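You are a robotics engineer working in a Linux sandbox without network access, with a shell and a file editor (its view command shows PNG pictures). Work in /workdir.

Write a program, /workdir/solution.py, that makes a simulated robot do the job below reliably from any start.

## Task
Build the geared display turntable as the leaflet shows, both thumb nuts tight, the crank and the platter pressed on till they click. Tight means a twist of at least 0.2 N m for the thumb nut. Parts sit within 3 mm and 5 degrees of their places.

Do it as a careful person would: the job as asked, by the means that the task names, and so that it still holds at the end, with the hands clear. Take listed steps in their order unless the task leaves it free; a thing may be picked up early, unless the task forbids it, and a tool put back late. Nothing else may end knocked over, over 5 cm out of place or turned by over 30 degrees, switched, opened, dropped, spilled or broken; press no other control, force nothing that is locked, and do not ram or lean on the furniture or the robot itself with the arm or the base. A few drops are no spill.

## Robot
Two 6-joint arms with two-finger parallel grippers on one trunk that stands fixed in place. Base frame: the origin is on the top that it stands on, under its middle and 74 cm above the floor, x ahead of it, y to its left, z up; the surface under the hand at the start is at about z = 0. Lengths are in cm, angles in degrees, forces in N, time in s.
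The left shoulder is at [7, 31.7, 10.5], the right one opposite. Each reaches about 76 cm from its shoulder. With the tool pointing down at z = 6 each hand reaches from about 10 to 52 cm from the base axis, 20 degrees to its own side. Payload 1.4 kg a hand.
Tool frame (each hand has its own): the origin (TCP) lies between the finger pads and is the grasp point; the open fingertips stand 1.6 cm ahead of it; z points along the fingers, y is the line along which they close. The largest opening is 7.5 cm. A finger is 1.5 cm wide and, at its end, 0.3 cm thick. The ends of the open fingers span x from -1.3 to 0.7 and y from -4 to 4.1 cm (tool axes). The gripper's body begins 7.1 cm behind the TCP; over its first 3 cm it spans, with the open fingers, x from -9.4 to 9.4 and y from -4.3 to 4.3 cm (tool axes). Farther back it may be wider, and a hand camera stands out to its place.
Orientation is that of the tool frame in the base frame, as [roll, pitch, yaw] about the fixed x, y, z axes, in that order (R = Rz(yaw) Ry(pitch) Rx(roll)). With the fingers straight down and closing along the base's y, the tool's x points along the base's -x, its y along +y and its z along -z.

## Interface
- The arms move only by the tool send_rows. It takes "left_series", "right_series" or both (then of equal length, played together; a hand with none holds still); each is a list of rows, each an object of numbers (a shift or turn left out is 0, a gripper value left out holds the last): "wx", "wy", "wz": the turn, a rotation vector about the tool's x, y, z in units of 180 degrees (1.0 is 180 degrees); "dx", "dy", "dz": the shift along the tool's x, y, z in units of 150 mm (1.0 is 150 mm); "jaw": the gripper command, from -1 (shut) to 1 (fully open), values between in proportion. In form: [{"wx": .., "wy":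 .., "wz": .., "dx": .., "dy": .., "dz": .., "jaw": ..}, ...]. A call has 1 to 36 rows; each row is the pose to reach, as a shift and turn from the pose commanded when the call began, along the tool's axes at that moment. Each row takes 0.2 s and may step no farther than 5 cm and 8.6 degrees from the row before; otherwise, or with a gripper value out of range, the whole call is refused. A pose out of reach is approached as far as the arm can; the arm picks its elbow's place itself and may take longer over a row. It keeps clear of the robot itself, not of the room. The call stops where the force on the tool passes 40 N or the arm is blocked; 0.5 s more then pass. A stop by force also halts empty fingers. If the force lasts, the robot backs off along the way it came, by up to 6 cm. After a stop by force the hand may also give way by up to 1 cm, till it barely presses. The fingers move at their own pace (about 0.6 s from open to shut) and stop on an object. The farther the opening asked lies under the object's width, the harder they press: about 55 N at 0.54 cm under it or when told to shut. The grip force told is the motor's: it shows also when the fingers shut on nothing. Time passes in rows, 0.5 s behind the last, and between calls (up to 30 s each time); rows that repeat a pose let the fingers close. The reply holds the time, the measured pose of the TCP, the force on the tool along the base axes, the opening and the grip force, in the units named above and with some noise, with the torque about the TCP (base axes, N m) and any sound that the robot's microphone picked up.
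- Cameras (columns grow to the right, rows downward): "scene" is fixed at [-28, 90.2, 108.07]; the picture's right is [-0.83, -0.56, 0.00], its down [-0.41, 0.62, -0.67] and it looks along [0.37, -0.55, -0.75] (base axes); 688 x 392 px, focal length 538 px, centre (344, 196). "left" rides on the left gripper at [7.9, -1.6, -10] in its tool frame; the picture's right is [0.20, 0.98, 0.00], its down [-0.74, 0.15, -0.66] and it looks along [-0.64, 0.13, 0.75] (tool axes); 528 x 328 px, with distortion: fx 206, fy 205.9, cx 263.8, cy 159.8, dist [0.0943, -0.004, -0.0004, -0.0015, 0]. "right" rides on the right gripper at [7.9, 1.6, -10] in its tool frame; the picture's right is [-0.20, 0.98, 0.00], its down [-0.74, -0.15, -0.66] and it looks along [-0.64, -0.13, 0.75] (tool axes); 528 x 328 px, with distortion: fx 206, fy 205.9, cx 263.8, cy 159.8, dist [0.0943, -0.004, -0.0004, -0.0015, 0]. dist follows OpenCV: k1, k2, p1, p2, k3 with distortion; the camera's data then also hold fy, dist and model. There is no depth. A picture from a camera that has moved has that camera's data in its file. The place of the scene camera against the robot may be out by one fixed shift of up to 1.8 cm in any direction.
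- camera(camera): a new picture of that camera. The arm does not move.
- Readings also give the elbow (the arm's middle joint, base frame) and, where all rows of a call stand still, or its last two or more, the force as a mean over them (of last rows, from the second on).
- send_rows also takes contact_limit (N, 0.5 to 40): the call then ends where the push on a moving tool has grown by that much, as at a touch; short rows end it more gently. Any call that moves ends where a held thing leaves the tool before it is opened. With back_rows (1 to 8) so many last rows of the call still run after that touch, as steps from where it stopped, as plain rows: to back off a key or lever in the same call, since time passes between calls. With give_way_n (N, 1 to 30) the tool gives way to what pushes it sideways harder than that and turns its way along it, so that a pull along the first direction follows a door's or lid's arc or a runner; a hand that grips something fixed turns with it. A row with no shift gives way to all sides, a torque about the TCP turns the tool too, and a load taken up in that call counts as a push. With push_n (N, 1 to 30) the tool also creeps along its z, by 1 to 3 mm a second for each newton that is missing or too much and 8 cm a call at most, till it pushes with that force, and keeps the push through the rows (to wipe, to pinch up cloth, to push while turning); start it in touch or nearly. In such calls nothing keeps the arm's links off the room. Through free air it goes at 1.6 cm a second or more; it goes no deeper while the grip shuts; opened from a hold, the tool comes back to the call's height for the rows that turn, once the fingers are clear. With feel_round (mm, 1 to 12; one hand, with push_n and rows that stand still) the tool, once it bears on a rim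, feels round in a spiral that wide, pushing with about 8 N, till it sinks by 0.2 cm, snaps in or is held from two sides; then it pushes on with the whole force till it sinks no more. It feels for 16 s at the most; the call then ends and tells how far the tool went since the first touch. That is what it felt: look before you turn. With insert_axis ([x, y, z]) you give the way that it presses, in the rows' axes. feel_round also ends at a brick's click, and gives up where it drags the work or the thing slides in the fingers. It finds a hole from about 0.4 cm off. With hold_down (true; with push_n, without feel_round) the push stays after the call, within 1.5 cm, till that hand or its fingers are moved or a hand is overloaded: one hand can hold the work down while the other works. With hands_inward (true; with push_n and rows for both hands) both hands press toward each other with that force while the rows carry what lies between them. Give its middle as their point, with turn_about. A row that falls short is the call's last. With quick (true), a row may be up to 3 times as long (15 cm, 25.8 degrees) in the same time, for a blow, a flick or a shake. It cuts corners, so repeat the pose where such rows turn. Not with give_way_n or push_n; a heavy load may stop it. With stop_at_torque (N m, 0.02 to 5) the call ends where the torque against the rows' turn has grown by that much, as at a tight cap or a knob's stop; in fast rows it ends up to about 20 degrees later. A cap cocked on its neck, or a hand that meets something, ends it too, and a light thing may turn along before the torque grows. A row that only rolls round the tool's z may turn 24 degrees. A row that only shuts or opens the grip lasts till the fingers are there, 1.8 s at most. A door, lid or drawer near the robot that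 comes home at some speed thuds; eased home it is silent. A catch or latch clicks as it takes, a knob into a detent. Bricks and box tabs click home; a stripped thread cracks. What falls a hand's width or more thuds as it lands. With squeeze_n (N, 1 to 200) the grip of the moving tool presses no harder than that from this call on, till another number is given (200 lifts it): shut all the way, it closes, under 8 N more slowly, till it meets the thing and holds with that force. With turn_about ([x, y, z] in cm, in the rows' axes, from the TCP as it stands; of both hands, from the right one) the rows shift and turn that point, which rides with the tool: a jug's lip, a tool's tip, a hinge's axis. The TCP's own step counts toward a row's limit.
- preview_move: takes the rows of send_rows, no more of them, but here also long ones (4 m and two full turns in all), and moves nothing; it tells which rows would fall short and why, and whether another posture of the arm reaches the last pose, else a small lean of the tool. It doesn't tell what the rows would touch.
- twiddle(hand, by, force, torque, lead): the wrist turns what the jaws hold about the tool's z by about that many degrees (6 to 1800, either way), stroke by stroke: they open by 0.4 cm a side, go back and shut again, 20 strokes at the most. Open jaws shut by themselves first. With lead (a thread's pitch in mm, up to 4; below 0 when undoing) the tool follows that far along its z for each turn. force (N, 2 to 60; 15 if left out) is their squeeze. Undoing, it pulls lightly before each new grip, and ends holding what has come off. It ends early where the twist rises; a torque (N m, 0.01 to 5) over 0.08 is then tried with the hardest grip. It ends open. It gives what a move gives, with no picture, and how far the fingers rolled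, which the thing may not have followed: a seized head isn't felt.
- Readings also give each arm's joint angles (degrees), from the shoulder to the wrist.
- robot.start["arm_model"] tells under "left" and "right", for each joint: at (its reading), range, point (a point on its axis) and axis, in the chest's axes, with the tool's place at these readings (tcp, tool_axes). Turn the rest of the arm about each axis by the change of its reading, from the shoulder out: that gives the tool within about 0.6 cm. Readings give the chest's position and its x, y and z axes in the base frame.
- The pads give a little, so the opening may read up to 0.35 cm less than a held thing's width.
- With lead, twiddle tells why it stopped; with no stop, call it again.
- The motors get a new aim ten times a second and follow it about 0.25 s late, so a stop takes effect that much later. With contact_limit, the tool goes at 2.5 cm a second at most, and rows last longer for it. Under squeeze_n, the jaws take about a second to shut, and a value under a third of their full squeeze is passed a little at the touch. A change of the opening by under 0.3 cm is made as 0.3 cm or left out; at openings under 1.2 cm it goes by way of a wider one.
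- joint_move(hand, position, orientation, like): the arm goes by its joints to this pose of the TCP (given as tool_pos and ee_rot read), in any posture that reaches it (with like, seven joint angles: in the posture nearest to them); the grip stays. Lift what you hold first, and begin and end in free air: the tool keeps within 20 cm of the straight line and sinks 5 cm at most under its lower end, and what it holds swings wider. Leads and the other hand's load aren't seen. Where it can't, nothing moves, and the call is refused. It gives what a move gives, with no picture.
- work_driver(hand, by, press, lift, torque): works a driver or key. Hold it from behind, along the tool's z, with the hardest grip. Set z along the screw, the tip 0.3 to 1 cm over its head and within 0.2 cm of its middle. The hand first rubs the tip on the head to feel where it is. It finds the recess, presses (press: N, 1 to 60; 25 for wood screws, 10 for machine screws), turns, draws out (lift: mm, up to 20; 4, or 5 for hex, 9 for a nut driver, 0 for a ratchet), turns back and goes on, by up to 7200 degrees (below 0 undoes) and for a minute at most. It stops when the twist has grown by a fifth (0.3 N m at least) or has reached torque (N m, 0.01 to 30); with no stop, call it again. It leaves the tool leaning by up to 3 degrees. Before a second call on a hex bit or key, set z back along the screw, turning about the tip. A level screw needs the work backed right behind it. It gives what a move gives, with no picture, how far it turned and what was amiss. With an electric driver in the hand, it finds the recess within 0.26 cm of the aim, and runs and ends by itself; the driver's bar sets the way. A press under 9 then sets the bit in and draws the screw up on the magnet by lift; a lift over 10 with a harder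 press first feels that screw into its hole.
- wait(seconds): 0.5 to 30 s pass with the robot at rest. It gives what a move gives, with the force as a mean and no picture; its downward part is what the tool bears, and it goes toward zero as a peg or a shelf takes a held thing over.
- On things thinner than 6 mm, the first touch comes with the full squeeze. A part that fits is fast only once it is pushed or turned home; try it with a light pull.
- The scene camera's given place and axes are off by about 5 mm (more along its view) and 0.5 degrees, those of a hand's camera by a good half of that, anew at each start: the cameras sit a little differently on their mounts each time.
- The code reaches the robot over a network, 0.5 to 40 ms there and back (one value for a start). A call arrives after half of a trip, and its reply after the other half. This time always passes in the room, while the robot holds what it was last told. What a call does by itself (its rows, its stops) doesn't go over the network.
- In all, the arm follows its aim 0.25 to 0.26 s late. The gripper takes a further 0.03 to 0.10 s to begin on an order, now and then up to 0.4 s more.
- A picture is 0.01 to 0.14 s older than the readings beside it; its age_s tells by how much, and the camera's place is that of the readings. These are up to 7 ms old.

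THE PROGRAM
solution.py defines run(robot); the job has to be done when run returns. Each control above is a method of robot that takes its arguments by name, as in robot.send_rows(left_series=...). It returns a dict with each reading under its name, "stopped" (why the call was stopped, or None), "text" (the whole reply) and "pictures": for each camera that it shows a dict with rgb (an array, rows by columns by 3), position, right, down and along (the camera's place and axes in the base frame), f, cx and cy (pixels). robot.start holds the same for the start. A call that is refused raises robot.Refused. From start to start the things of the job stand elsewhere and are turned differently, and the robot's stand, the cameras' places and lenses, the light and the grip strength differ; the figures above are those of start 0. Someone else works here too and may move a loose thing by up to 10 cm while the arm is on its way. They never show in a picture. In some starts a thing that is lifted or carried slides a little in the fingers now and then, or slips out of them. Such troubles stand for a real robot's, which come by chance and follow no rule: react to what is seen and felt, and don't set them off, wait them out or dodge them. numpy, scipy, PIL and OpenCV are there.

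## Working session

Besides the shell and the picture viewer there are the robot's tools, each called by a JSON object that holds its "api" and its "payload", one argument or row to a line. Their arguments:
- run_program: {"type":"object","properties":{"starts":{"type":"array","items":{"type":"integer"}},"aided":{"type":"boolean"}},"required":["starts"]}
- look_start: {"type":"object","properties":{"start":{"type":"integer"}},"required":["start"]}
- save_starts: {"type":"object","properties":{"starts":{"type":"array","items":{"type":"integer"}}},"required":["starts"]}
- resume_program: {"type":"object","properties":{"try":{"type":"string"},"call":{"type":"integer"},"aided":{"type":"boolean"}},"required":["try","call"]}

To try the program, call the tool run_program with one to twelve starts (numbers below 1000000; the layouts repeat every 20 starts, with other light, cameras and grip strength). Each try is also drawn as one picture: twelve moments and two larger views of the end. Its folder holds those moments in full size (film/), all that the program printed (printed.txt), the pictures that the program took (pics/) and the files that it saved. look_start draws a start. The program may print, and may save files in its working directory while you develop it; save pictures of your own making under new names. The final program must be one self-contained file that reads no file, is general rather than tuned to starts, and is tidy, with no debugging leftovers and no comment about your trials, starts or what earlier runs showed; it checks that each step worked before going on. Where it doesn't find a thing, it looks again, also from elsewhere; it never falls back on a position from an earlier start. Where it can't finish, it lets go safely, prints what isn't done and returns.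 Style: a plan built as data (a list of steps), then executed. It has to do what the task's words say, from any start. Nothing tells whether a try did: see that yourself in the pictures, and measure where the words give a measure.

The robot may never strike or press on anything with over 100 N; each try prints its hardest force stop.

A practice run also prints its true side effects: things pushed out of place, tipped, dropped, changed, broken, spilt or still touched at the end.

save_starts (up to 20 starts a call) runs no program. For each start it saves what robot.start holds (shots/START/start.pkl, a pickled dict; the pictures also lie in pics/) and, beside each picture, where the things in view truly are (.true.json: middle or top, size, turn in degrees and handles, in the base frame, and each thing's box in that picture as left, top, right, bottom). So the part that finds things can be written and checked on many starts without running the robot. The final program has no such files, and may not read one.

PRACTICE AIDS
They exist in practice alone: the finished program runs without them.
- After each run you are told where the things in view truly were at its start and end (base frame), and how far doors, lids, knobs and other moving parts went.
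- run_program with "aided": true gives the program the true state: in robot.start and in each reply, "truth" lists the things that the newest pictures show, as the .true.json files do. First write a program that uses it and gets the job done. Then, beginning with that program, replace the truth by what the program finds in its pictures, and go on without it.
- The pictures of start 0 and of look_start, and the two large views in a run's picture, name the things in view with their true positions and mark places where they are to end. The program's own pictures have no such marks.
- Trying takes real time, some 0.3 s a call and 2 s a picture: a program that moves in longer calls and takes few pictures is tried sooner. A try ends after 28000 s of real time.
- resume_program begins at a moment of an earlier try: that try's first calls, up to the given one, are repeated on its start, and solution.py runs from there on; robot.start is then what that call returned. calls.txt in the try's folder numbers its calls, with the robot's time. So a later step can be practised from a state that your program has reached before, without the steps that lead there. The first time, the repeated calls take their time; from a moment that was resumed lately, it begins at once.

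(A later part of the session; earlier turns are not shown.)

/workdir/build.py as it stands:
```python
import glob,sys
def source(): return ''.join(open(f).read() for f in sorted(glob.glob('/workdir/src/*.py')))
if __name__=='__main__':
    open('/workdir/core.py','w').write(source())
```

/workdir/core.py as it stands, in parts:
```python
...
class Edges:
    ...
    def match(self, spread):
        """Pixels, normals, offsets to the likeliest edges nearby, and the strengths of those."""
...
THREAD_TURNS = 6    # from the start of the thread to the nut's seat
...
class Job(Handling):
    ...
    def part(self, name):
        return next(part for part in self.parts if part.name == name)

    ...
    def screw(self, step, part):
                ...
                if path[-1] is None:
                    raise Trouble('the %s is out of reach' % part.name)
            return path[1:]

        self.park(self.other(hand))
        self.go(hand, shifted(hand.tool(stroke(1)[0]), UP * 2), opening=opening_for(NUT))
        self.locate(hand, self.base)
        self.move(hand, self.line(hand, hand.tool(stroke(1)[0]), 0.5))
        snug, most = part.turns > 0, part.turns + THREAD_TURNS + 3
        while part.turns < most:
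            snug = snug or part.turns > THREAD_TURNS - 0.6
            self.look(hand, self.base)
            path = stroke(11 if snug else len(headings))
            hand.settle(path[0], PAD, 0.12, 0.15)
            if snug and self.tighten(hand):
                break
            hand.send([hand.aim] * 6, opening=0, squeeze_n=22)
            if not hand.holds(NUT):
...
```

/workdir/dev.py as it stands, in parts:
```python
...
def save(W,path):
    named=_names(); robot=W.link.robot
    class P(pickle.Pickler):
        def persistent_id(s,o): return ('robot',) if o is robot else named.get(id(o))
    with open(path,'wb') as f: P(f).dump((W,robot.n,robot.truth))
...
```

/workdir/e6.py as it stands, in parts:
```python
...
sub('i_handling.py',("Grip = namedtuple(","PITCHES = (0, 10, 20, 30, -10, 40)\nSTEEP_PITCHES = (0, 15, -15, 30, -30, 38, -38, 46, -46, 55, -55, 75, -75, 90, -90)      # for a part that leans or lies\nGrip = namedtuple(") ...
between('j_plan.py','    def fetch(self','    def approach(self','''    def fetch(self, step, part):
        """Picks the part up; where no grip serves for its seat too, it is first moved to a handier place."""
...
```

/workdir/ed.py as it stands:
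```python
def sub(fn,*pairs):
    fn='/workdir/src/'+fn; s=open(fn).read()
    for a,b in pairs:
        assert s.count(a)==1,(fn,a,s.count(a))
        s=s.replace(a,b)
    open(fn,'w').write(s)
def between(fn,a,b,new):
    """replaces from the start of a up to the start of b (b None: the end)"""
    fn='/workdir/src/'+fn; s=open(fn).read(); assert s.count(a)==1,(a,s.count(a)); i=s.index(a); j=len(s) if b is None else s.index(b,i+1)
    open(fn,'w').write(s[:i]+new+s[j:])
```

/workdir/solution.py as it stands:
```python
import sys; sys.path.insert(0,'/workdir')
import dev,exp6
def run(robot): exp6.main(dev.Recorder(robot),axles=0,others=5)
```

```bash
cd /workdir; python - <<'E'
from ed import sub
sub('j_plan.py',("        snug, most = part.turns > 0, part.turns + THREAD_TURNS + 3\n","        snug, most = part.turns > 0, min(part.turns + THREAD_TURNS + 3, 3 * THREAD_TURNS)\n"))
E
python build.py; cp core.py solution.py; cp core.py old/solution_043.py; python -m pyflakes solution.py 2>&1 | head; python -c "import solution"; head -40 solution.py; grep -n "open(\|import \|pickle\|truth" solution.py
```

```text
python3.13: No module named pyflakes
"""Builds the geared display turntable.

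The hands' cameras find the base, the trays and the parts by fitting models of their edges, and the same fits
correct what the arms' readings miss. PLAN, near the end, lists the steps; Job checks each one before it goes on.
"""
import contextlib
import copy
import itertools
import re
from collections import namedtuple

import cv2
import numpy as np
from scipy.linalg import block_diag
from scipy.spatial import ConvexHull
from scipy.spatial.transform import Rotation

# ---------------------------------------------------------------- poses (4 x 4 matrices, cm)

UP = np.array([0.0, 0.0, 1.0])
DEG = np.pi / 180


def pose(position=(0, 0, 0), rotation=None):
    T = np.eye(4)
    T[:3, 3] = position
    if rotation is not None:
        T[:3, :3] = rotation
    return T


def turn(vector):
    return cv2.Rodrigues(np.asarray(vector, float))[0]


def turn_vector(R):
    return Rotation.from_matrix(R).as_rotvec()


def yawed(degrees):
6:import contextlib
7:import copy
8:import itertools
9:import re
10:from collections import namedtuple
12:import cv2
13:import numpy as np
14:from scipy.linalg import block_diag
15:from scipy.spatial import ConvexHull
16:from scipy.spatial.transform import Rotation
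1115:        """Degrees left to the nearest joint limit, as read or in truth."""
```

{"api": "run_program", "payload": {
  "starts": [210,211,212,213,214,215,216,217,218,219,220,221]
}}

```text
start 210: the program ran to its end; ended at 1988 s after 1129 calls; force stops 0; side effects: none; picture: runs/043_start210/film.png
truly, at the start (base frame, cm): turntable base middle [20.9, 12.9, 2.8], turned 2.0 degrees; axle middle [22.4, 40.9, 3.0], turned -92.0 degrees; axle middle [22.3, 36.9, 3.0], turned -92.0 degrees; axle middle [22.1, 32.9, 3.0], turned -92.0 degrees; small gear middle [32.8, 46.8, 2.4], turned -92.0 degrees; double gear middle [32.6, 40.1, 1.4], turned -92.0 degrees; tall gear middle [32.8, 30.9, 3.1], turned -146.0 degrees; spacer middle [27.1, 47.4, 1.8], turned 29.0 degrees; spacer middle [27.1, 36.8, 1.8], turned -92.0 degrees; bridge middle [21.8, -11.2, 1.7], turned -99.0 degrees; thumb nut middle [28.9, -3.7, 1.2], turned -99.0 degrees; thumb nut middle [28.0, -8.8, 1.2], turned -99.0 degrees; hand crank middle [35.4, -6.2, 1.9], turned -99.0 degrees; platter middle [30.2, -19.2, 2.3], turned 26.0 degrees; gear tray middle [28.6, 39.7, 1.0], turned -92.0 degrees; platter tray middle [28.9, -12.3, 0.7], turned -99.0 degrees
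truly, at the end (base frame, cm): turntable base middle [20.9, 13.0, 2.8], turned 2.0 degrees; small gear middle [16.4, 12.8, 4.1], turned 168.0 degrees; double gear middle [20.4, 12.9, 3.1], turned -156.0 degrees; tall gear middle [24.4, 13.1, 4.7], turned 171.0 degrees; spacer middle [12.1, 12.6, 2.8], turned 129.0 degrees; bridge middle [20.9, 13.0, 4.3], turned 2.0 degrees; thumb nut middle [29.7, 13.3, 5.3], turned -102.0 degrees; thumb nut middle [12.1, 12.6, 5.3], turned 162.0 degrees; hand crank middle [16.4, 12.8, 6.6], turned -18.0 degrees; platter middle [24.4, 13.1, 8.2], turned 70.0 degrees; gear tray middle [28.5, 40.0, 1.0], turned -91.0 degrees; platter tray middle [28.9, -12.3, 0.7], turned -99.0 degrees; turntable leaflet middle [57.5, 15.6, 13.3], turned -84.0 degrees
yellow axle: the yellow axle is not where it was
yellow axle: the yellow axle is not where it was
The turntable is built.

start 211: the program ran to its end; ended at 1908 s after 1130 calls; force stops 0; side effects: none; picture: runs/043_start211/film.png
truly, at the start (base frame, cm): turntable base middle [28.7, 0.3, 2.8], turned 175.0 degrees; axle middle [21.9, 29.5, 3.0], turned -84.0 degrees; axle middle [22.3, 25.5, 3.0], turned -84.0 degrees; axle middle [22.8, 21.5, 3.0], turned -84.0 degrees; small gear middle [31.4, 36.7, 2.4], turned -84.0 degrees; double gear middle [32.1, 30.0, 1.4], turned -84.0 degrees; tall gear middle [28.6, 21.0, 3.0], turned -60.0 degrees; spacer middle [20.6, 34.3, 1.8], turned -177.0 degrees; spacer middle [25.8, 30.9, 1.8], turned -135.0 degrees; bridge middle [22.3, -22.5, 1.7], turned -90.0 degrees; thumb nut middle [28.1, -14.0, 1.2], turned -90.0 degrees; thumb nut middle [33.3, -12.3, 1.2], turned 2.0 degrees; hand crank middle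 [33.4, -17.4, 1.9], turned -12.0 degrees; platter middle [32.7, -29.4, 2.3], turned 163.0 degrees; gear tray middle [28.2, 29.1, 1.0], turned -84.0 degrees; platter tray middle [29.5, -22.5, 0.7], turned -90.0 degrees
truly, at the end (base frame, cm): turntable base middle [28.6, 0.3, 2.8], turned 175.0 degrees; small gear middle [33.1, -0.1, 4.1], turned 159.0 degrees; double gear middle [29.1, 0.2, 3.1], turned -122.0 degrees; tall gear middle [25.2, 0.6, 4.7], turned -95.0 degrees; bridge middle [28.7, 0.3, 4.3], turned 175.0 degrees; thumb nut middle [37.4, -0.5, 5.3], turned -109.0 degrees; thumb nut middle [19.9, 1.0, 5.3], turned -37.0 degrees; hand crank middle [33.1, -0.1, 6.6], turned 115.0 degrees; platter middle [25.2, 0.6, 8.2], turned -142.0 degrees; gear tray middle [28.2, 29.1, 1.0], turned -84.0 degrees; platter tray middle [29.5, -22.5, 0.7], turned -90.0 degrees
The turntable is built.

start 212: the program ran to its end; ended at 1918 s after 1088 calls; force stops 0; side effects: none; picture: runs/043_start212/film.png
truly, at the start (base frame, cm): turntable base middle [22.9, -2.1, 2.8], turned 0.0 degrees; small gear middle [32.9, 35.5, 2.4], turned -91.0 degrees; double gear middle [32.8, 28.8, 1.4], turned -91.0 degrees; tall gear middle [32.9, 19.4, 3.1], turned -79.0 degrees; spacer middle [27.5, 32.2, 1.8], turned -91.0 degrees; spacer middle [23.4, 34.7, 1.8], turned 86.0 degrees; bridge middle [22.1, -21.8, 1.7], turned -95.0 degrees; thumb nut middle [27.1, -14.4, 1.2], turned -30.0 degrees; thumb nut middle [33.7, -20.2, 1.2], turned 81.0 degrees; hand crank middle [35.3, -16.0, 1.9], turned -95.0 degrees; platter middle [30.7, -29.6, 2.3], turned 52.0 degrees; gear tray middle [28.8, 28.3, 1.0], turned -91.0 degrees; platter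 tray middle [29.2, -22.5, 0.7], turned -95.0 degrees; turntable leaflet middle [56.6, 12.2, 13.3], turned -90.0 degrees
truly, at the end (base frame, cm): turntable base middle [22.9, -2.1, 2.8], turned 0.0 degrees; double gear middle [22.4, -2.1, 3.1], turned -153.0 degrees; bridge middle [22.8, -2.1, 4.3], turned -1.0 degrees; thumb nut middle [14.1, -2.1, 5.3], turned -6.0 degrees; thumb nut middle [31.7, -2.2, 5.3], turned 112.0 degrees; hand crank middle [18.4, -2.1, 6.6], turned -36.0 degrees; platter middle [26.4, -2.2, 8.2], turned -166.0 degrees; gear tray middle [28.8, 28.5, 1.0], turned -91.0 degrees; platter tray middle [29.2, -22.5, 0.7], turned -95.0 degrees; turntable leaflet middle [56.6, 12.2, 13.3], turned -90.0 degrees
The turntable is built.

start 213: the program ran to its end; ended at 1966 s after 1122 calls; force stops 0; side effects: none; picture: runs/043_start213/film.png
truly, at the start (base frame, cm): turntable base middle [28.2, 1.7, 2.8], turned 160.0 degrees; small gear middle [22.6, 36.6, 2.4], turned -122.0 degrees; double gear middle [32.4, 31.5, 1.4], turned -84.0 degrees; tall gear middle [33.2, 24.0, 3.0], turned -84.0 degrees; spacer middle [27.4, 27.5, 1.8], turned -84.0 degrees; bridge middle [22.0, -20.5, 1.7], turned -99.0 degrees; thumb nut middle [29.9, -14.0, 1.2], turned 96.0 degrees; thumb nut middle [31.1, -20.0, 1.2], turned 131.0 degrees; hand crank middle [35.7, -15.6, 1.9], turned -99.0 degrees; platter middle [32.0, -28.9, 2.3], turned -104.0 degrees; gear tray middle [28.5, 30.6, 1.0], turned -84.0 degrees; platter tray middle [29.2, -21.6, 0.7], turned -99.0 degrees; turntable leaflet middle [53.5, 17.1, 13.3], turned -85.0 degrees
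truly, at the end (base frame, cm): turntable base middle [28.2, 1.8, 2.8], turned 160.0 degrees; double gear middle [28.7, 1.6, 3.1], turned -138.0 degrees; bridge middle [28.3, 1.7, 4.3], turned 160.0 degrees; thumb nut middle [36.5, -1.2, 5.3], turned -12.0 degrees; thumb nut middle [20.0, 4.8, 5.3], turned 150.0 degrees; hand crank middle [32.4, 0.2, 6.6], turned -108.0 degrees; platter middle [24.9, 2.9, 8.2], turned 60.0 degrees; gear tray middle [28.5, 30.6, 1.0], turned -84.0 degrees; platter tray middle [29.2, -21.6, 0.7], turned -99.0 degrees; turntable leaflet middle [53.5, 17.1, 13.3], turned -85.0 degrees
The turntable is built.

start 214: the program ran to its end; ended at 1918 s after 1064 calls; force stops 0; side effects: none; picture: runs/043_start214/film.png
truly, at the start (base frame, cm): turntable base middle [27.6, 5.1, 2.8], turned 170.0 degrees; small gear middle [26.2, 28.1, 2.4], turned -43.0 degrees; double gear middle [32.5, 30.0, 1.4], turned -90.0 degrees; tall gear middle [32.5, 22.5, 3.0], turned -90.0 degrees; spacer middle [30.8, 36.5, 1.8], turned -60.0 degrees; bridge middle [22.3, -22.5, 1.7], turned -90.0 degrees; thumb nut middle [28.1, -14.0, 1.2], turned -90.0 degrees; thumb nut middle [30.5, -20.5, 1.2], turned 118.0 degrees; hand crank middle [36.1, -13.2, 1.9], turned 93.0 degrees; platter middle [30.9, -27.8, 2.3], turned 89.0 degrees; gear tray middle [28.5, 29.5, 1.0], turned -90.0 degrees; platter tray middle [29.5, -22.5, 0.7], turned -90.0 degrees; turntable leaflet middle [53.6, -3.0, 13.3], turned -89.0 degrees
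truly, at the end (base frame, cm): turntable base middle [27.6, 5.1, 2.8], turned 170.0 degrees; spacer middle [18.9, 6.7, 2.8], turned -166.0 degrees; bridge middle [27.6, 5.2, 4.3], turned 170.0 degrees; thumb nut middle [18.9, 6.7, 5.3], turned -41.0 degrees; thumb nut middle [36.2, 3.6, 5.3], turned 121.0 degrees; platter middle [24.1, 5.7, 8.2], turned 146.0 degrees; gear tray middle [28.5, 29.5, 1.0], turned -90.0 degrees; platter tray middle [29.5, -22.5, 0.7], turned -90.0 degrees
The turntable is built.

start 215: the program ran to its end; ended at 2029 s after 1204 calls; force stops 0; side effects: none; picture: runs/043_start215/film.png
truly, at the start (base frame, cm): turntable base middle [22.1, 5.6, 2.8], turned 21.0 degrees; axle middle [17.6, 29.9, 3.0], turned -85.0 degrees; small gear middle [27.1, 37.1, 2.4], turned -85.0 degrees; double gear middle [27.8, 30.4, 1.4], turned -85.0 degrees; tall gear middle [25.3, 22.4, 3.0], turned -62.0 degrees; spacer middle [21.5, 36.0, 1.8], turned 97.0 degrees; spacer middle [15.7, 34.9, 1.8], turned 110.0 degrees; bridge middle [17.4, -21.2, 1.7], turned -97.0 degrees; thumb nut middle [26.5, -22.1, 1.2], turned -106.0 degrees; thumb nut middle [22.0, -21.9, 1.2], turned -14.0 degrees; hand crank middle [29.0, -14.0, 1.9], turned 148.0 degrees; platter middle [26.0, -31.1, 2.3], turned 124.0 degrees; gear tray middle [23.8, 29.5, 1.0], turned -85.0 degrees; platter tray middle [24.6, -22.1, 0.7], turned -97.0 degrees; turntable leaflet middle [51.1, 4.1, 13.3], turned -92.0 degrees
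truly, at the end (base frame, cm): turntable base middle [22.0, 5.7, 2.8], turned 21.0 degrees; small gear middle [17.8, 4.1, 4.1], turned -169.0 degrees; tall gear middle [25.3, 7.0, 4.7], turned -85.0 degrees; spacer middle [30.3, 8.9, 2.8], turned 35.0 degrees; spacer middle [13.8, 2.6, 2.8], turned -14.0 degrees; bridge middle [22.1, 5.7, 4.3], turned 21.0 degrees; thumb nut middle [30.3, 8.9, 5.3], turned -28.0 degrees; thumb nut middle [13.8, 2.6, 5.3], turned -16.0 degrees; hand crank middle [17.8, 4.1, 6.6], turned -144.0 degrees; platter middle [25.3, 7.0, 8.2], turned -168.0 degrees; gear tray middle [23.8, 29.7, 1.0], turned -85.0 degrees; platter tray middle [24.6, -22.1, 0.7], turned -97.0 degrees
first thumb nut: the first thumb nut is not where it was
The turntable is built.

start 216: the program ran to its end; ended at 2071 s after 1156 calls; force stops 0; side effects: none; picture: runs/043_start216/film.png
truly, at the start (base frame, cm): turntable base middle [24.6, 1.5, 2.8], turned 177.0 degrees; axle middle [22.3, 22.5, 3.0], turned -90.0 degrees; small gear middle [25.8, 28.6, 2.4], turned 168.0 degrees; double gear middle [32.5, 30.0, 1.4], turned -90.0 degrees; tall gear middle [33.8, 19.8, 3.0], turned 174.0 degrees; spacer middle [30.1, 35.7, 1.8], turned 133.0 degrees; spacer middle [25.3, 22.3, 1.8], turned 111.0 degrees; bridge middle [22.3, -22.5, 1.7], turned -90.0 degrees; thumb nut middle [28.1, -19.2, 1.2], turned -90.0 degrees; hand crank middle [35.7, -21.3, 1.9], turned -69.0 degrees; platter middle [32.9, -29.3, 2.3], turned -2.0 degrees; gear tray middle [28.5, 29.5, 1.0], turned -90.0 degrees; platter tray middle [29.5, -22.5, 0.7], turned -90.0 degrees; turntable leaflet middle [55.2, 9.0, 13.3], turned -79.0 degrees
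truly, at the end (base frame, cm): turntable base middle [24.6, 1.5, 2.8], turned 177.0 degrees; small gear middle [29.1, 1.3, 4.1], turned 115.0 degrees; double gear middle [25.1, 1.5, 3.1], turned -164.0 degrees; tall gear middle [21.1, 1.7, 4.7], turned 125.0 degrees; spacer middle [33.4, 1.0, 2.8], turned 83.0 degrees; bridge middle [24.7, 1.5, 4.3], turned 177.0 degrees; thumb nut middle [15.8, 2.0, 5.3], turned -79.0 degrees; thumb nut middle [33.4, 1.1, 5.3], turned 155.0 degrees; hand crank middle [29.1, 1.3, 6.6], turned -94.0 degrees; platter middle [21.1, 1.7, 8.2], turned 162.0 degrees; gear tray middle [28.5, 29.5, 1.0], turned -90.0 degrees; platter tray middle [29.5, -22.5, 0.7], turned -90.0 degrees
yellow axle: the yellow axle is not where it was
first thumb nut: the first thumb nut is not where it was
The turntable is built.

start 217: the program ran to its end; ended at 2037 s after 1220 calls; force stops 0; side effects: none; picture: runs/043_start217/film.png
truly, at the start (base frame, cm): turntable base middle [29.3, 3.7, 2.8], turned -106.0 degrees; axle middle [22.3, 30.5, 3.0], turned -90.0 degrees; axle middle [22.3, 26.5, 3.0], turned -90.0 degrees; axle middle [22.3, 22.5, 3.0], turned -90.0 degrees; small gear middle [32.5, 36.7, 2.4], turned -90.0 degrees; double gear middle [32.5, 30.0, 1.4], turned -90.0 degrees; tall gear middle [32.5, 22.5, 3.0], turned -90.0 degrees; spacer middle [25.3, 30.6, 1.8], turned -36.0 degrees; spacer middle [27.3, 24.8, 1.8], turned 71.0 degrees; bridge middle [21.7, -22.5, 1.7], turned -100.0 degrees; thumb nut middle [28.9, -15.2, 1.2], turned -100.0 degrees; thumb nut middle [28.0, -20.3, 1.2], turned -100.0 degrees; hand crank middle [35.5, -14.3, 1.9], turned -11.0 degrees; platter middle [34.6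, -30.4, 2.3], turned -10.0 degrees; gear tray middle [28.5, 29.5, 1.0], turned -90.0 degrees; platter tray middle [28.8, -23.8, 0.7], turned -100.0 degrees
truly, at the end (base frame, cm): turntable base middle [29.3, 3.8, 2.8], turned -106.0 degrees; tall gear middle [28.3, 0.4, 4.7], turned -124.0 degrees; spacer middle [26.8, -4.7, 2.8], turned 53.0 degrees; bridge middle [29.2, 3.7, 4.3], turned -107.0 degrees; thumb nut middle [26.8, -4.7, 5.3], turned -109.0 degrees; thumb nut middle [31.7, 12.2, 5.3], turned -121.0 degrees; hand crank middle [30.5, 8.0, 6.6], turned 45.0 degrees; platter middle [28.3, 0.4, 8.2], turned 133.0 degrees; gear tray middle [28.5, 29.6, 1.0], turned -90.0 degrees; platter tray middle [28.8, -23.7, 0.7], turned -100.0 degrees; turntable leaflet middle [57.1, 10.9, 13.3], turned -100.0 degrees
first thumb nut: the first thumb nut is not where it was
The turntable is built.

start 218: the program ran to its end; ended at 1856 s after 1109 calls; force stops 0; side effects: none; picture: runs/043_start218/film.png
truly, at the start (base frame, cm): turntable base middle [24.0, -1.1, 2.8], turned 10.0 degrees; small gear middle [33.4, 29.8, 2.4], turned -95.0 degrees; double gear middle [32.8, 23.2, 1.4], turned -95.0 degrees; tall gear middle [26.5, 14.1, 3.0], turned -88.0 degrees; spacer middle [27.7, 26.9, 1.8], turned -95.0 degrees; spacer middle [22.0, 29.2, 1.8], turned -87.0 degrees; bridge middle [22.6, -29.7, 1.7], turned -84.0 degrees; thumb nut middle [35.7, -19.2, 1.2], turned 123.0 degrees; hand crank middle [29.2, -36.5, 1.9], turned -27.0 degrees; platter middle [37.6, -36.0, 2.3], turned 11.0 degrees; platter tray middle [29.8, -28.9, 0.7], turned -84.0 degrees; gear tray middle [28.8, 23.0, 1.0], turned -95.0 degrees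; turntable leaflet middle [55.3, -8.4, 13.3], turned -92.0 degrees
truly, at the end (base frame, cm): turntable base middle [24.0, -1.1, 2.8], turned 10.0 degrees; small gear middle [19.5, -1.9, 4.1], turned -172.0 degrees; double gear middle [23.5, -1.2, 3.1], turned -139.0 degrees; tall gear middle [27.4, -0.5, 4.7], turned -145.0 degrees; bridge middle [24.0, -1.2, 4.3], turned 10.0 degrees; thumb nut middle [15.3, -2.7, 5.3], turned -92.0 degrees; thumb nut middle [32.6, 0.4, 5.3], turned -169.0 degrees; hand crank middle [19.5, -1.9, 6.6], turned 53.0 degrees; platter middle [27.4, -0.5, 8.2], turned 63.0 degrees; platter tray middle [29.8, -28.9, 0.7], turned -84.0 degrees; gear tray middle [28.8, 23.0, 1.0], turned -95.0 degrees; turntable leaflet middle [55.3, -8.4, 13.3], turned -92.0 degrees
The turntable is built.

start 219: the program ran to its end; ended at 1868 s after 1040 calls; force stops 0; side effects: none; picture: runs/043_start219/film.png
truly, at the start (base frame, cm): turntable base middle [26.1, 3.2, 2.8], turned -28.0 degrees; axle middle [23.0, 29.8, 3.0], turned -92.0 degrees; axle middle [22.9, 25.8, 3.0], turned -92.0 degrees; axle middle [22.7, 21.8, 3.0], turned -92.0 degrees; small gear middle [33.5, 35.5, 2.4], turned -92.0 degrees; double gear middle [33.2, 28.8, 1.4], turned -92.0 degrees; tall gear middle [32.9, 21.4, 3.0], turned -92.0 degrees; spacer middle [27.9, 32.4, 1.8], turned -92.0 degrees; spacer middle [26.7, 19.5, 1.8], turned -4.0 degrees; bridge middle [21.4, -20.1, 1.7], turned -104.0 degrees; thumb nut middle [29.1, -13.2, 1.2], turned -104.0 degrees; thumb nut middle [27.8, -18.3, 1.2], turned -104.0 degrees; hand crank middle [35.4, -16.4, 1.9], turned -104.0 degrees; platter middle [28.3, -26.4, 2.3],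 turned -37.0 degrees; gear tray middle [29.2, 28.5, 1.0], turned -92.0 degrees; platter tray middle [28.4, -21.8, 0.7], turned -104.0 degrees
truly, at the end (base frame, cm): turntable base middle [26.1, 3.2, 2.8], turned -28.0 degrees; small gear middle [22.1, 5.3, 4.1], turned -170.0 degrees; double gear middle [25.7, 3.5, 3.1], turned -145.0 degrees; tall gear middle [29.2, 1.6, 4.7], turned -131.0 degrees; spacer middle [18.3, 7.3, 2.8], turned 179.0 degrees; spacer middle [33.9, -0.9, 2.8], turned 1.0 degrees; bridge middle [26.1, 3.2, 4.3], turned -28.0 degrees; thumb nut middle [33.9, -0.9, 5.3], turned -56.0 degrees; thumb nut middle [18.3, 7.3, 5.3], turned -134.0 degrees; hand crank middle [22.1, 5.3, 6.6], turned -49.0 degrees; platter middle [29.2, 1.6, 8.2], turned 9.0 degrees; gear tray middle [29.2, 28.6, 1.0], turned -92.0 degrees; platter tray middle [28.4, -21.8, 0.7], turned -104.0 degrees
The turntable is built.

start 220: the program ran to its end; ended at 1948 s after 1222 calls; force stops 0; side effects: none; picture: runs/043_start220/film.png
truly, at the start (base frame, cm): turntable base middle [21.4, 14.0, 2.8], turned -41.0 degrees; axle middle [22.1, 39.8, 3.0], turned -85.0 degrees; axle middle [22.5, 35.8, 3.0], turned -85.0 degrees; axle middle [22.8, 31.8, 3.0], turned -85.0 degrees; small gear middle [31.8, 46.8, 2.4], turned -85.0 degrees; double gear middle [32.3, 40.2, 1.4], turned -85.0 degrees; tall gear middle [33.0, 32.7, 3.0], turned -85.0 degrees; spacer middle [20.5, 42.3, 1.8], turned -108.0 degrees; spacer middle [25.7, 42.5, 1.8], turned -96.0 degrees; bridge middle [21.8, -14.6, 1.7], turned -94.0 degrees; thumb nut middle [26.4, -16.5, 1.2], turned 171.0 degrees; thumb nut middle [27.8, -11.7, 1.2], turned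 -94.0 degrees; hand crank middle [29.7, -4.8, 1.9], turned 113.0 degrees; platter middle [32.8, -20.5, 2.3], turned -94.0 degrees; platter tray middle [29.0, -15.1, 0.7], turned -94.0 degrees; gear tray middle [28.4, 39.3, 1.0], turned -85.0 degrees
truly, at the end (base frame, cm): turntable base middle [21.4, 14.0, 2.8], turned -41.0 degrees; small gear middle [18.0, 17.0, 4.1], turned -165.0 degrees; double gear middle [21.0, 14.3, 3.1], turned -155.0 degrees; tall gear middle [24.1, 11.7, 4.7], turned -132.0 degrees; spacer middle [28.1, 8.2, 2.8], turned 105.0 degrees; spacer middle [14.8, 19.8, 2.8], turned 134.0 degrees; bridge middle [21.5, 14.0, 4.3], turned -41.0 degrees; thumb nut middle [14.8, 19.8, 5.3], turned 163.0 degrees; thumb nut middle [28.0, 8.2, 5.3], turned 156.0 degrees; hand crank middle [18.0, 17.0, 6.6], turned 152.0 degrees; platter middle [24.1, 11.7, 8.2], turned -42.0 degrees; gear tray middle [28.4, 39.4, 1.0], turned -85.0 degrees; platter tray middle [29.0, -15.1, 0.7], turned -94.0 degrees; turntable leaflet middle [55.4, 20.1, 13.3], turned -100.0 degrees
The turntable is built.

start 221: the program ran to its end; ended at 1972 s after 1158 calls; force stops 0; side effects: none; picture: runs/043_start221/film.png
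truly, at the start (base frame, cm): turntable base middle [25.2, -2.4, 2.8], turned 18.0 degrees; small gear middle [33.7, 30.5, 2.4], turned -93.0 degrees; double gear middle [33.4, 23.8, 1.4], turned -93.0 degrees; spacer middle [28.1, 27.4, 1.8], turned -93.0 degrees; spacer middle [24.1, 27.6, 1.8], turned -56.0 degrees; bridge middle [21.6, -28.8, 1.7], turned -88.0 degrees; thumb nut middle [35.5, -26.1, 1.2], turned 97.0 degrees; thumb nut middle [27.2, -25.3, 1.2], turned -88.0 degrees; hand crank middle [33.9, -21.3, 1.9], turned -88.0 degrees; platter middle [30.8, -36.2, 2.3], turned -33.0 degrees; platter tray middle [28.7, -28.5, 0.7], turned -88.0 degrees; gear tray middle [29.4, 23.5, 1.0], turned -93.0 degrees; turntable leaflet middle [52.8, -3.6, 13.3], turned -93.0 degrees
truly, at the end (base frame, cm): turntable base middle [25.2, -2.5, 2.8], turned 17.0 degrees; small gear middle [20.9, -3.8, 4.1], turned -153.0 degrees; double gear middle [24.7, -2.6, 3.1], turned -139.0 degrees; tall gear middle [28.5, -1.4, 4.7], turned -23.0 degrees; bridge middle [25.2, -2.5, 4.3], turned 17.0 degrees; thumb nut middle [33.6, 0.2, 5.3], turned 125.0 degrees; thumb nut middle [16.8, -5.1, 5.3], turned -58.0 degrees; hand crank middle [20.9, -3.8, 6.6], turned -44.0 degrees; platter middle [28.5, -1.4, 8.2], turned 111.0 degrees; platter tray middle [28.7, -28.5, 0.7], turned -88.0 degrees; gear tray middle [29.4, 23.6, 1.0], turned -93.0 degrees
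The turntable is built.
```

View /workdir/runs/043_start214/film.png

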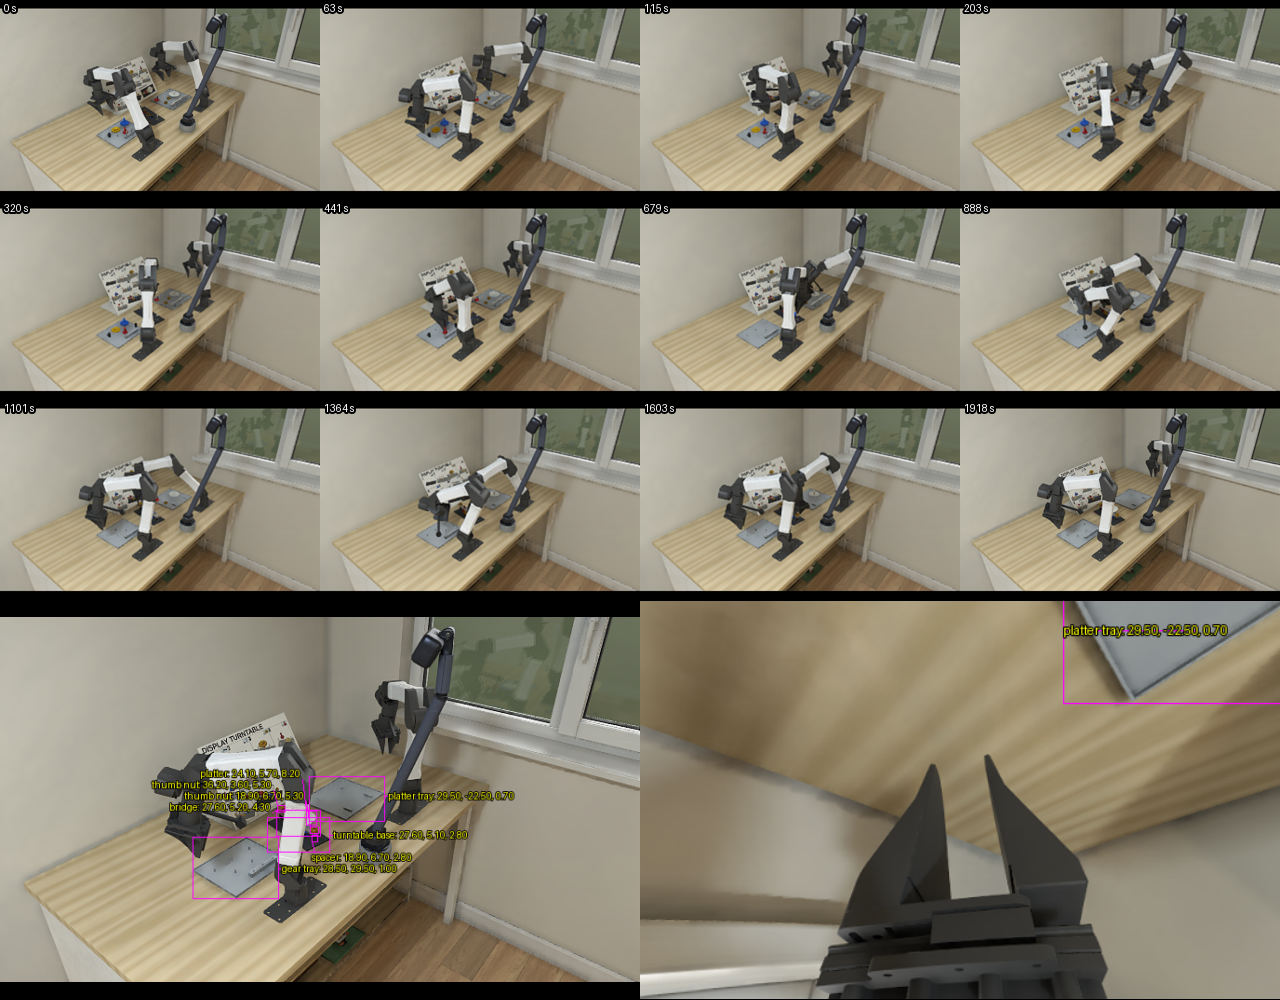

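```bash
cd /workdir; ls runs/043_start214 runs/043_start214/film; ls runs/043_start214/pics | tail -5; cat runs/043_start214/printed.txt; tail -5 runs/043_start214/calls.txt; ls runs/043_start210/pics | wc -l; df -h /workdir | tail -1
```

```text
runs/043_start214:
calls.txt
film
film.png
pics
printed.txt
solution.py

runs/043_start214/film:
00_0s.png
01_63s.png
02_115s.png
03_203s.png
04_320s.png
05_441s.png
06_679s.png
07_888s.png
08_1101s.png
09_1364s.png
10_1603s.png
11_1918s.png
972_right.png
985_right.json
985_right.png
998_right.json
998_right.png
The turntable is built.
1060 1907.2 s send_rows
1061 1909.2 s send_rows
1062 1909.3 s camera
1063 1909.5 s camera
1064 1917.9 s send_rows
638
/dev/vda        252G   28G   54G  35% /
```

```bash
cd /workdir; cat > endsheet.py <<'E'
import sys,glob,os,re
from PIL import Image, ImageDraw
run=sys.argv[1]
dirs=sorted(glob.glob('runs/%s_start*'%run))
tiles=[]
for d in dirs:
    p=sorted(glob.glob(d+'/pics/*.png'),key=lambda f:int(re.match(r'\d+',os.path.basename(f)).group()))
    im=Image.open(p[-2]).convert('RGB')
    ImageDraw.Draw(im).text((4,4),os.path.basename(d)+' '+os.path.basename(p[-2]),fill=(255,0,255))
    tiles.append(im)
W,H=tiles[0].size
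n=3
sheet=Image.new('RGB',(W*n,H*((len(tiles)+n-1)//n)))
for k,t in enumerate(tiles): sheet.paste(t,(k%n*W,k//n*H))
sheet.save('v/end_%s.png'%run)
E
python endsheet.py 043
```

```text
(no output)
```

View /workdir/v/end_043.png

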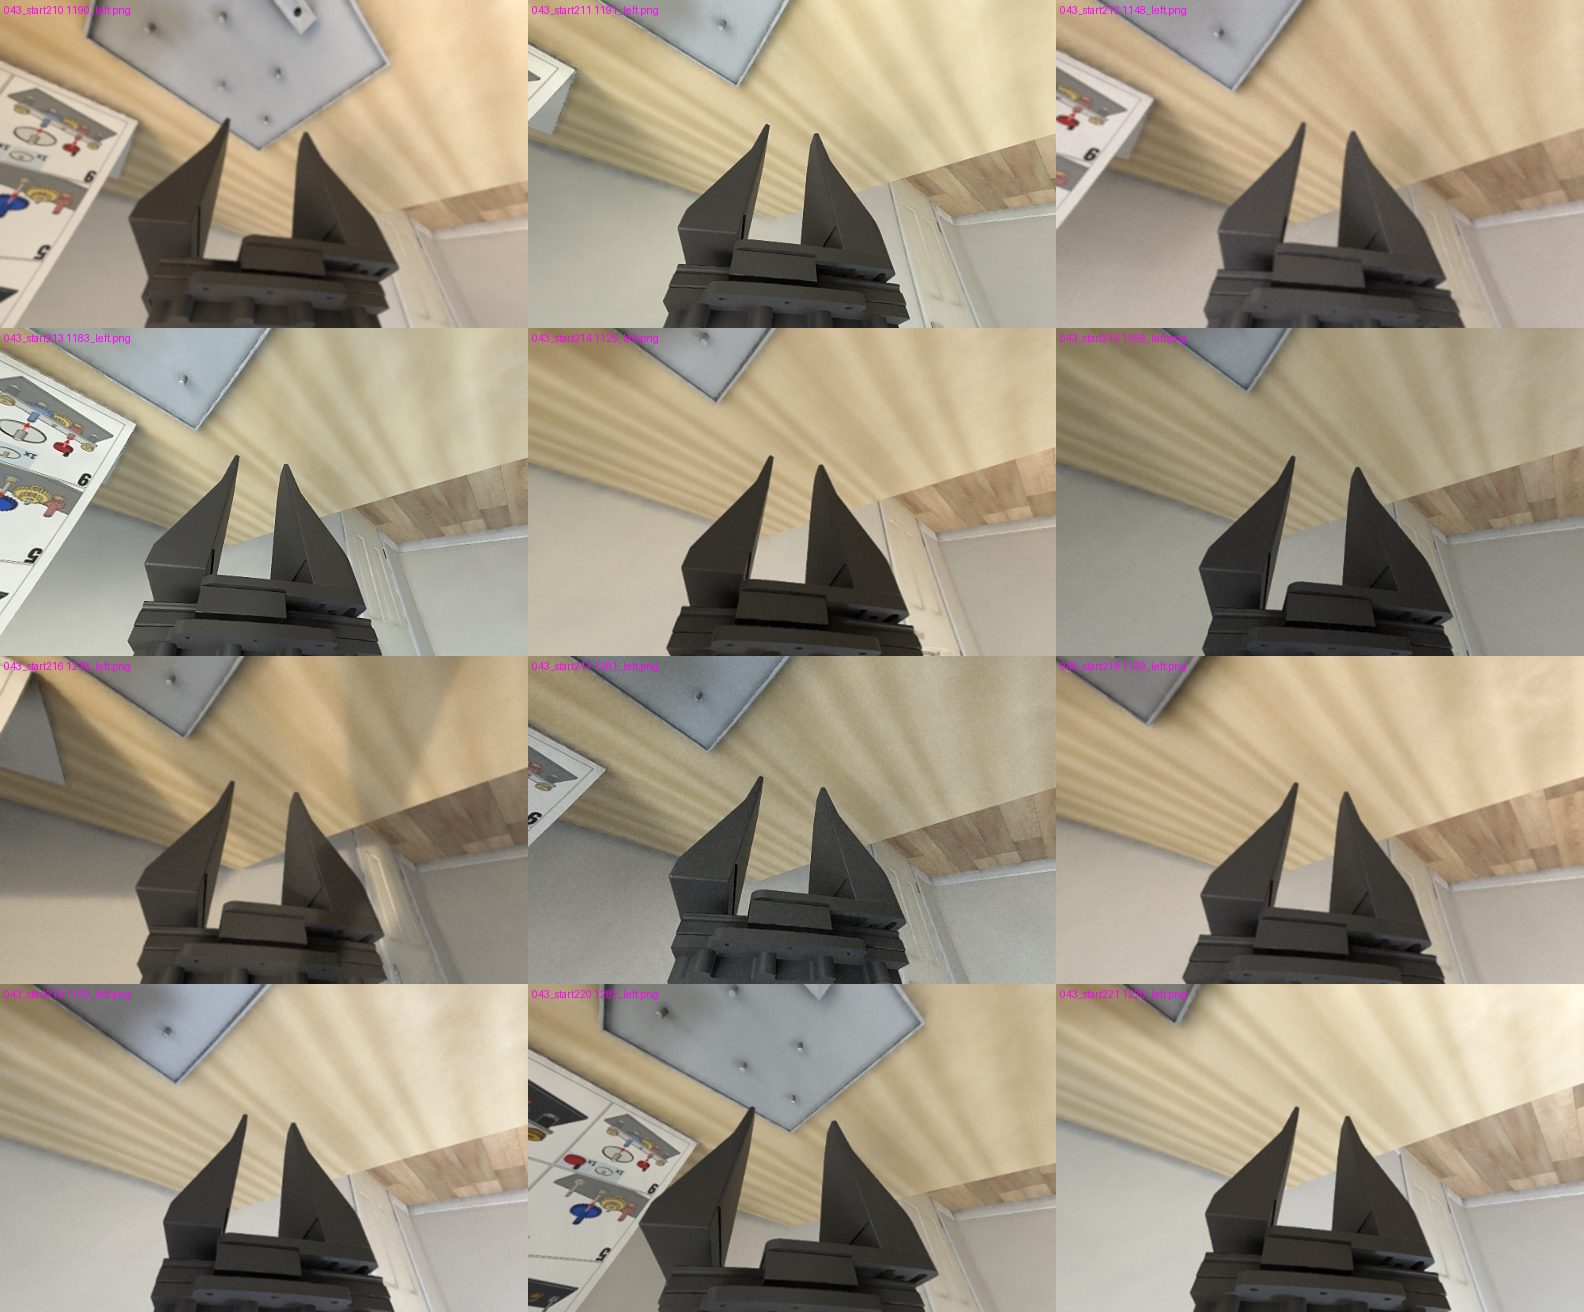

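```bash
cd /workdir; ls runs/043_start214/pics | sort -n | grep png | tail -8; cat > endsheet.py <<'E'
import sys,glob,os,re
from PIL import Image, ImageDraw
run=sys.argv[1]
dirs=sorted(glob.glob('runs/%s_start*'%run))
tiles=[]
num=lambda f:int(re.match(r'\d+',os.path.basename(f)).group())
for d in dirs:
    p=sorted(glob.glob(d+'/pics/*.png'),key=num)
    last=num(p[-1])
    p=[f for f in p if sum(num(g)==num(f) for g in p)==1]
    f=p[-int(sys.argv[2])]
    im=Image.open(f).convert('RGB')
    ImageDraw.Draw(im).text((4,4),os.path.basename(d)+' '+os.path.basename(f),fill=(255,0,255))
    tiles.append(im)
W,H=tiles[0].size
n=3
sheet=Image.new('RGB',(W*n,H*((len(tiles)+n-1)//n)))
for k,t in enumerate(tiles): sheet.paste(t,(k%n*W,k//n*H))
sheet.save('v/end_%s.png'%run)
E
python endsheet.py 043 1
```

```text
1094_left.png
1095_right.png
1101_left.png
1102_right.png
1106_left.png
1107_right.png
1125_left.png
1126_right.png
```

View /workdir/v/end_043.png

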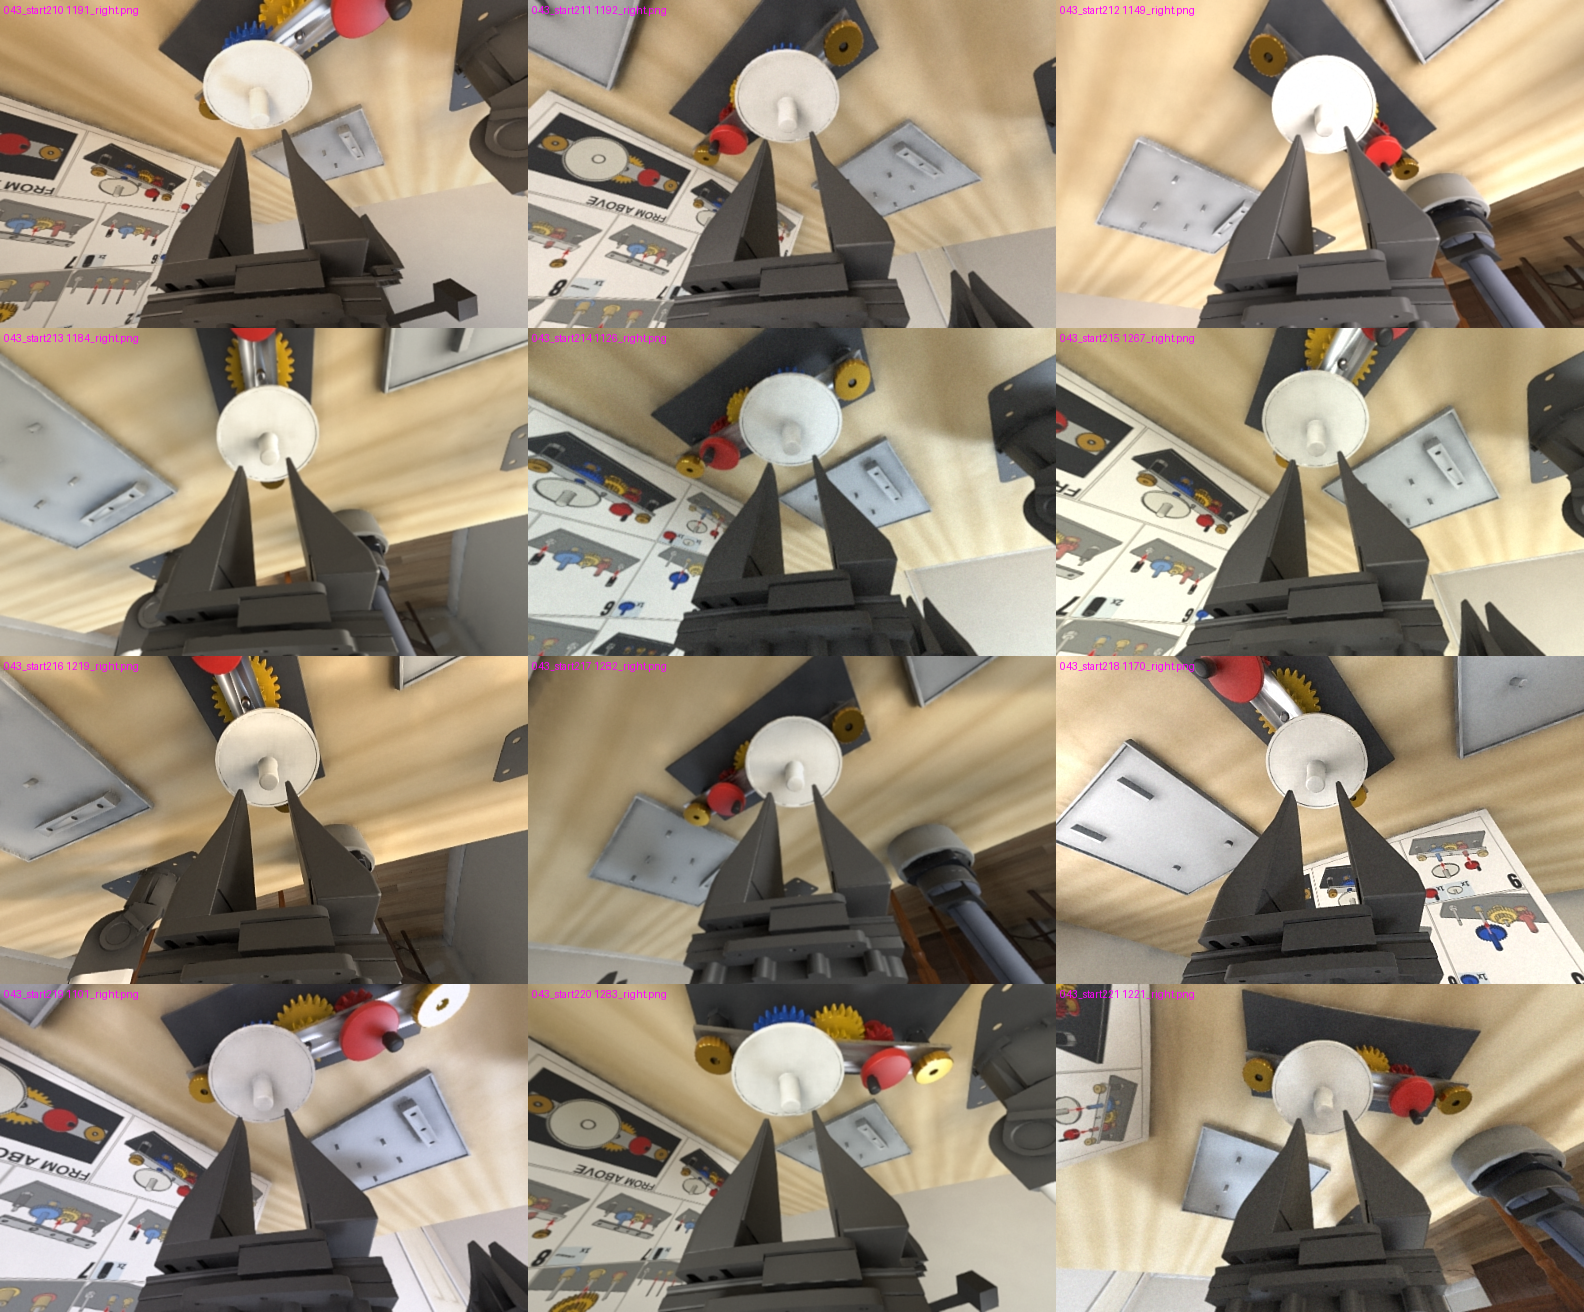

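```bash
cd /workdir; cat > sheet.py <<'E'
import sys,glob,os,re
from PIL import Image, ImageDraw
d,a,b=sys.argv[1],int(sys.argv[2]),int(sys.argv[3])
side=sys.argv[4] if len(sys.argv)>4 else ''
num=lambda f:int(re.match(r'\d+',os.path.basename(f)).group())
p=[f for f in sorted(glob.glob('runs/%s/pics/*%s.png'%(d,side)),key=num) if a<=num(f)<=b]
print(len(p))
tiles=[]
for f in p[:20]:
    im=Image.open(f).convert('RGB')
    ImageDraw.Draw(im).text((4,4),os.path.basename(f),fill=(255,0,255))
    tiles.append(im.resize((396,246)))
W,H=tiles[0].size
n=4
sheet=Image.new('RGB',(W*n,H*((len(tiles)+n-1)//n)))
for k,t in enumerate(tiles): sheet.paste(t,(k%n*W,k//n*H))
sheet.save('v/sheet.png')
E
ls runs/043_start210/pics | grep png | sort -n | sed -n 20,80p | tr '\n' ' '; python sheet.py 043_start210 130 260 left
```

```text
052_left.png 055_left.png 059_right.png 061_right.png 064_right.png 066_right.png 069_right.png 071_right.png 078_left.png 081_left.png 083_left.png 090_left.png 094_right.png 095_left.png 098_right.png 099_left.png 103_right.png 104_left.png 106_right.png 107_left.png 111_right.png 112_left.png 114_right.png 115_left.png 121_right.png 122_left.png 130_right.png 131_left.png 139_right.png 140_left.png 150_right.png 151_left.png 154_right.png 155_left.png 160_right.png 161_left.png 167_left.png 175_left.png 178_left.png 183_left.png 193_left.png 195_left.png 200_left.png 203_left.png 205_left.png 210_left.png 213_right.png 214_left.png 218_right.png 219_left.png 224_right.png 225_left.png 227_right.png 228_left.png 232_right.png 233_left.png 237_right.png 238_left.png 242_right.png 243_left.png 247_right.png 24
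```

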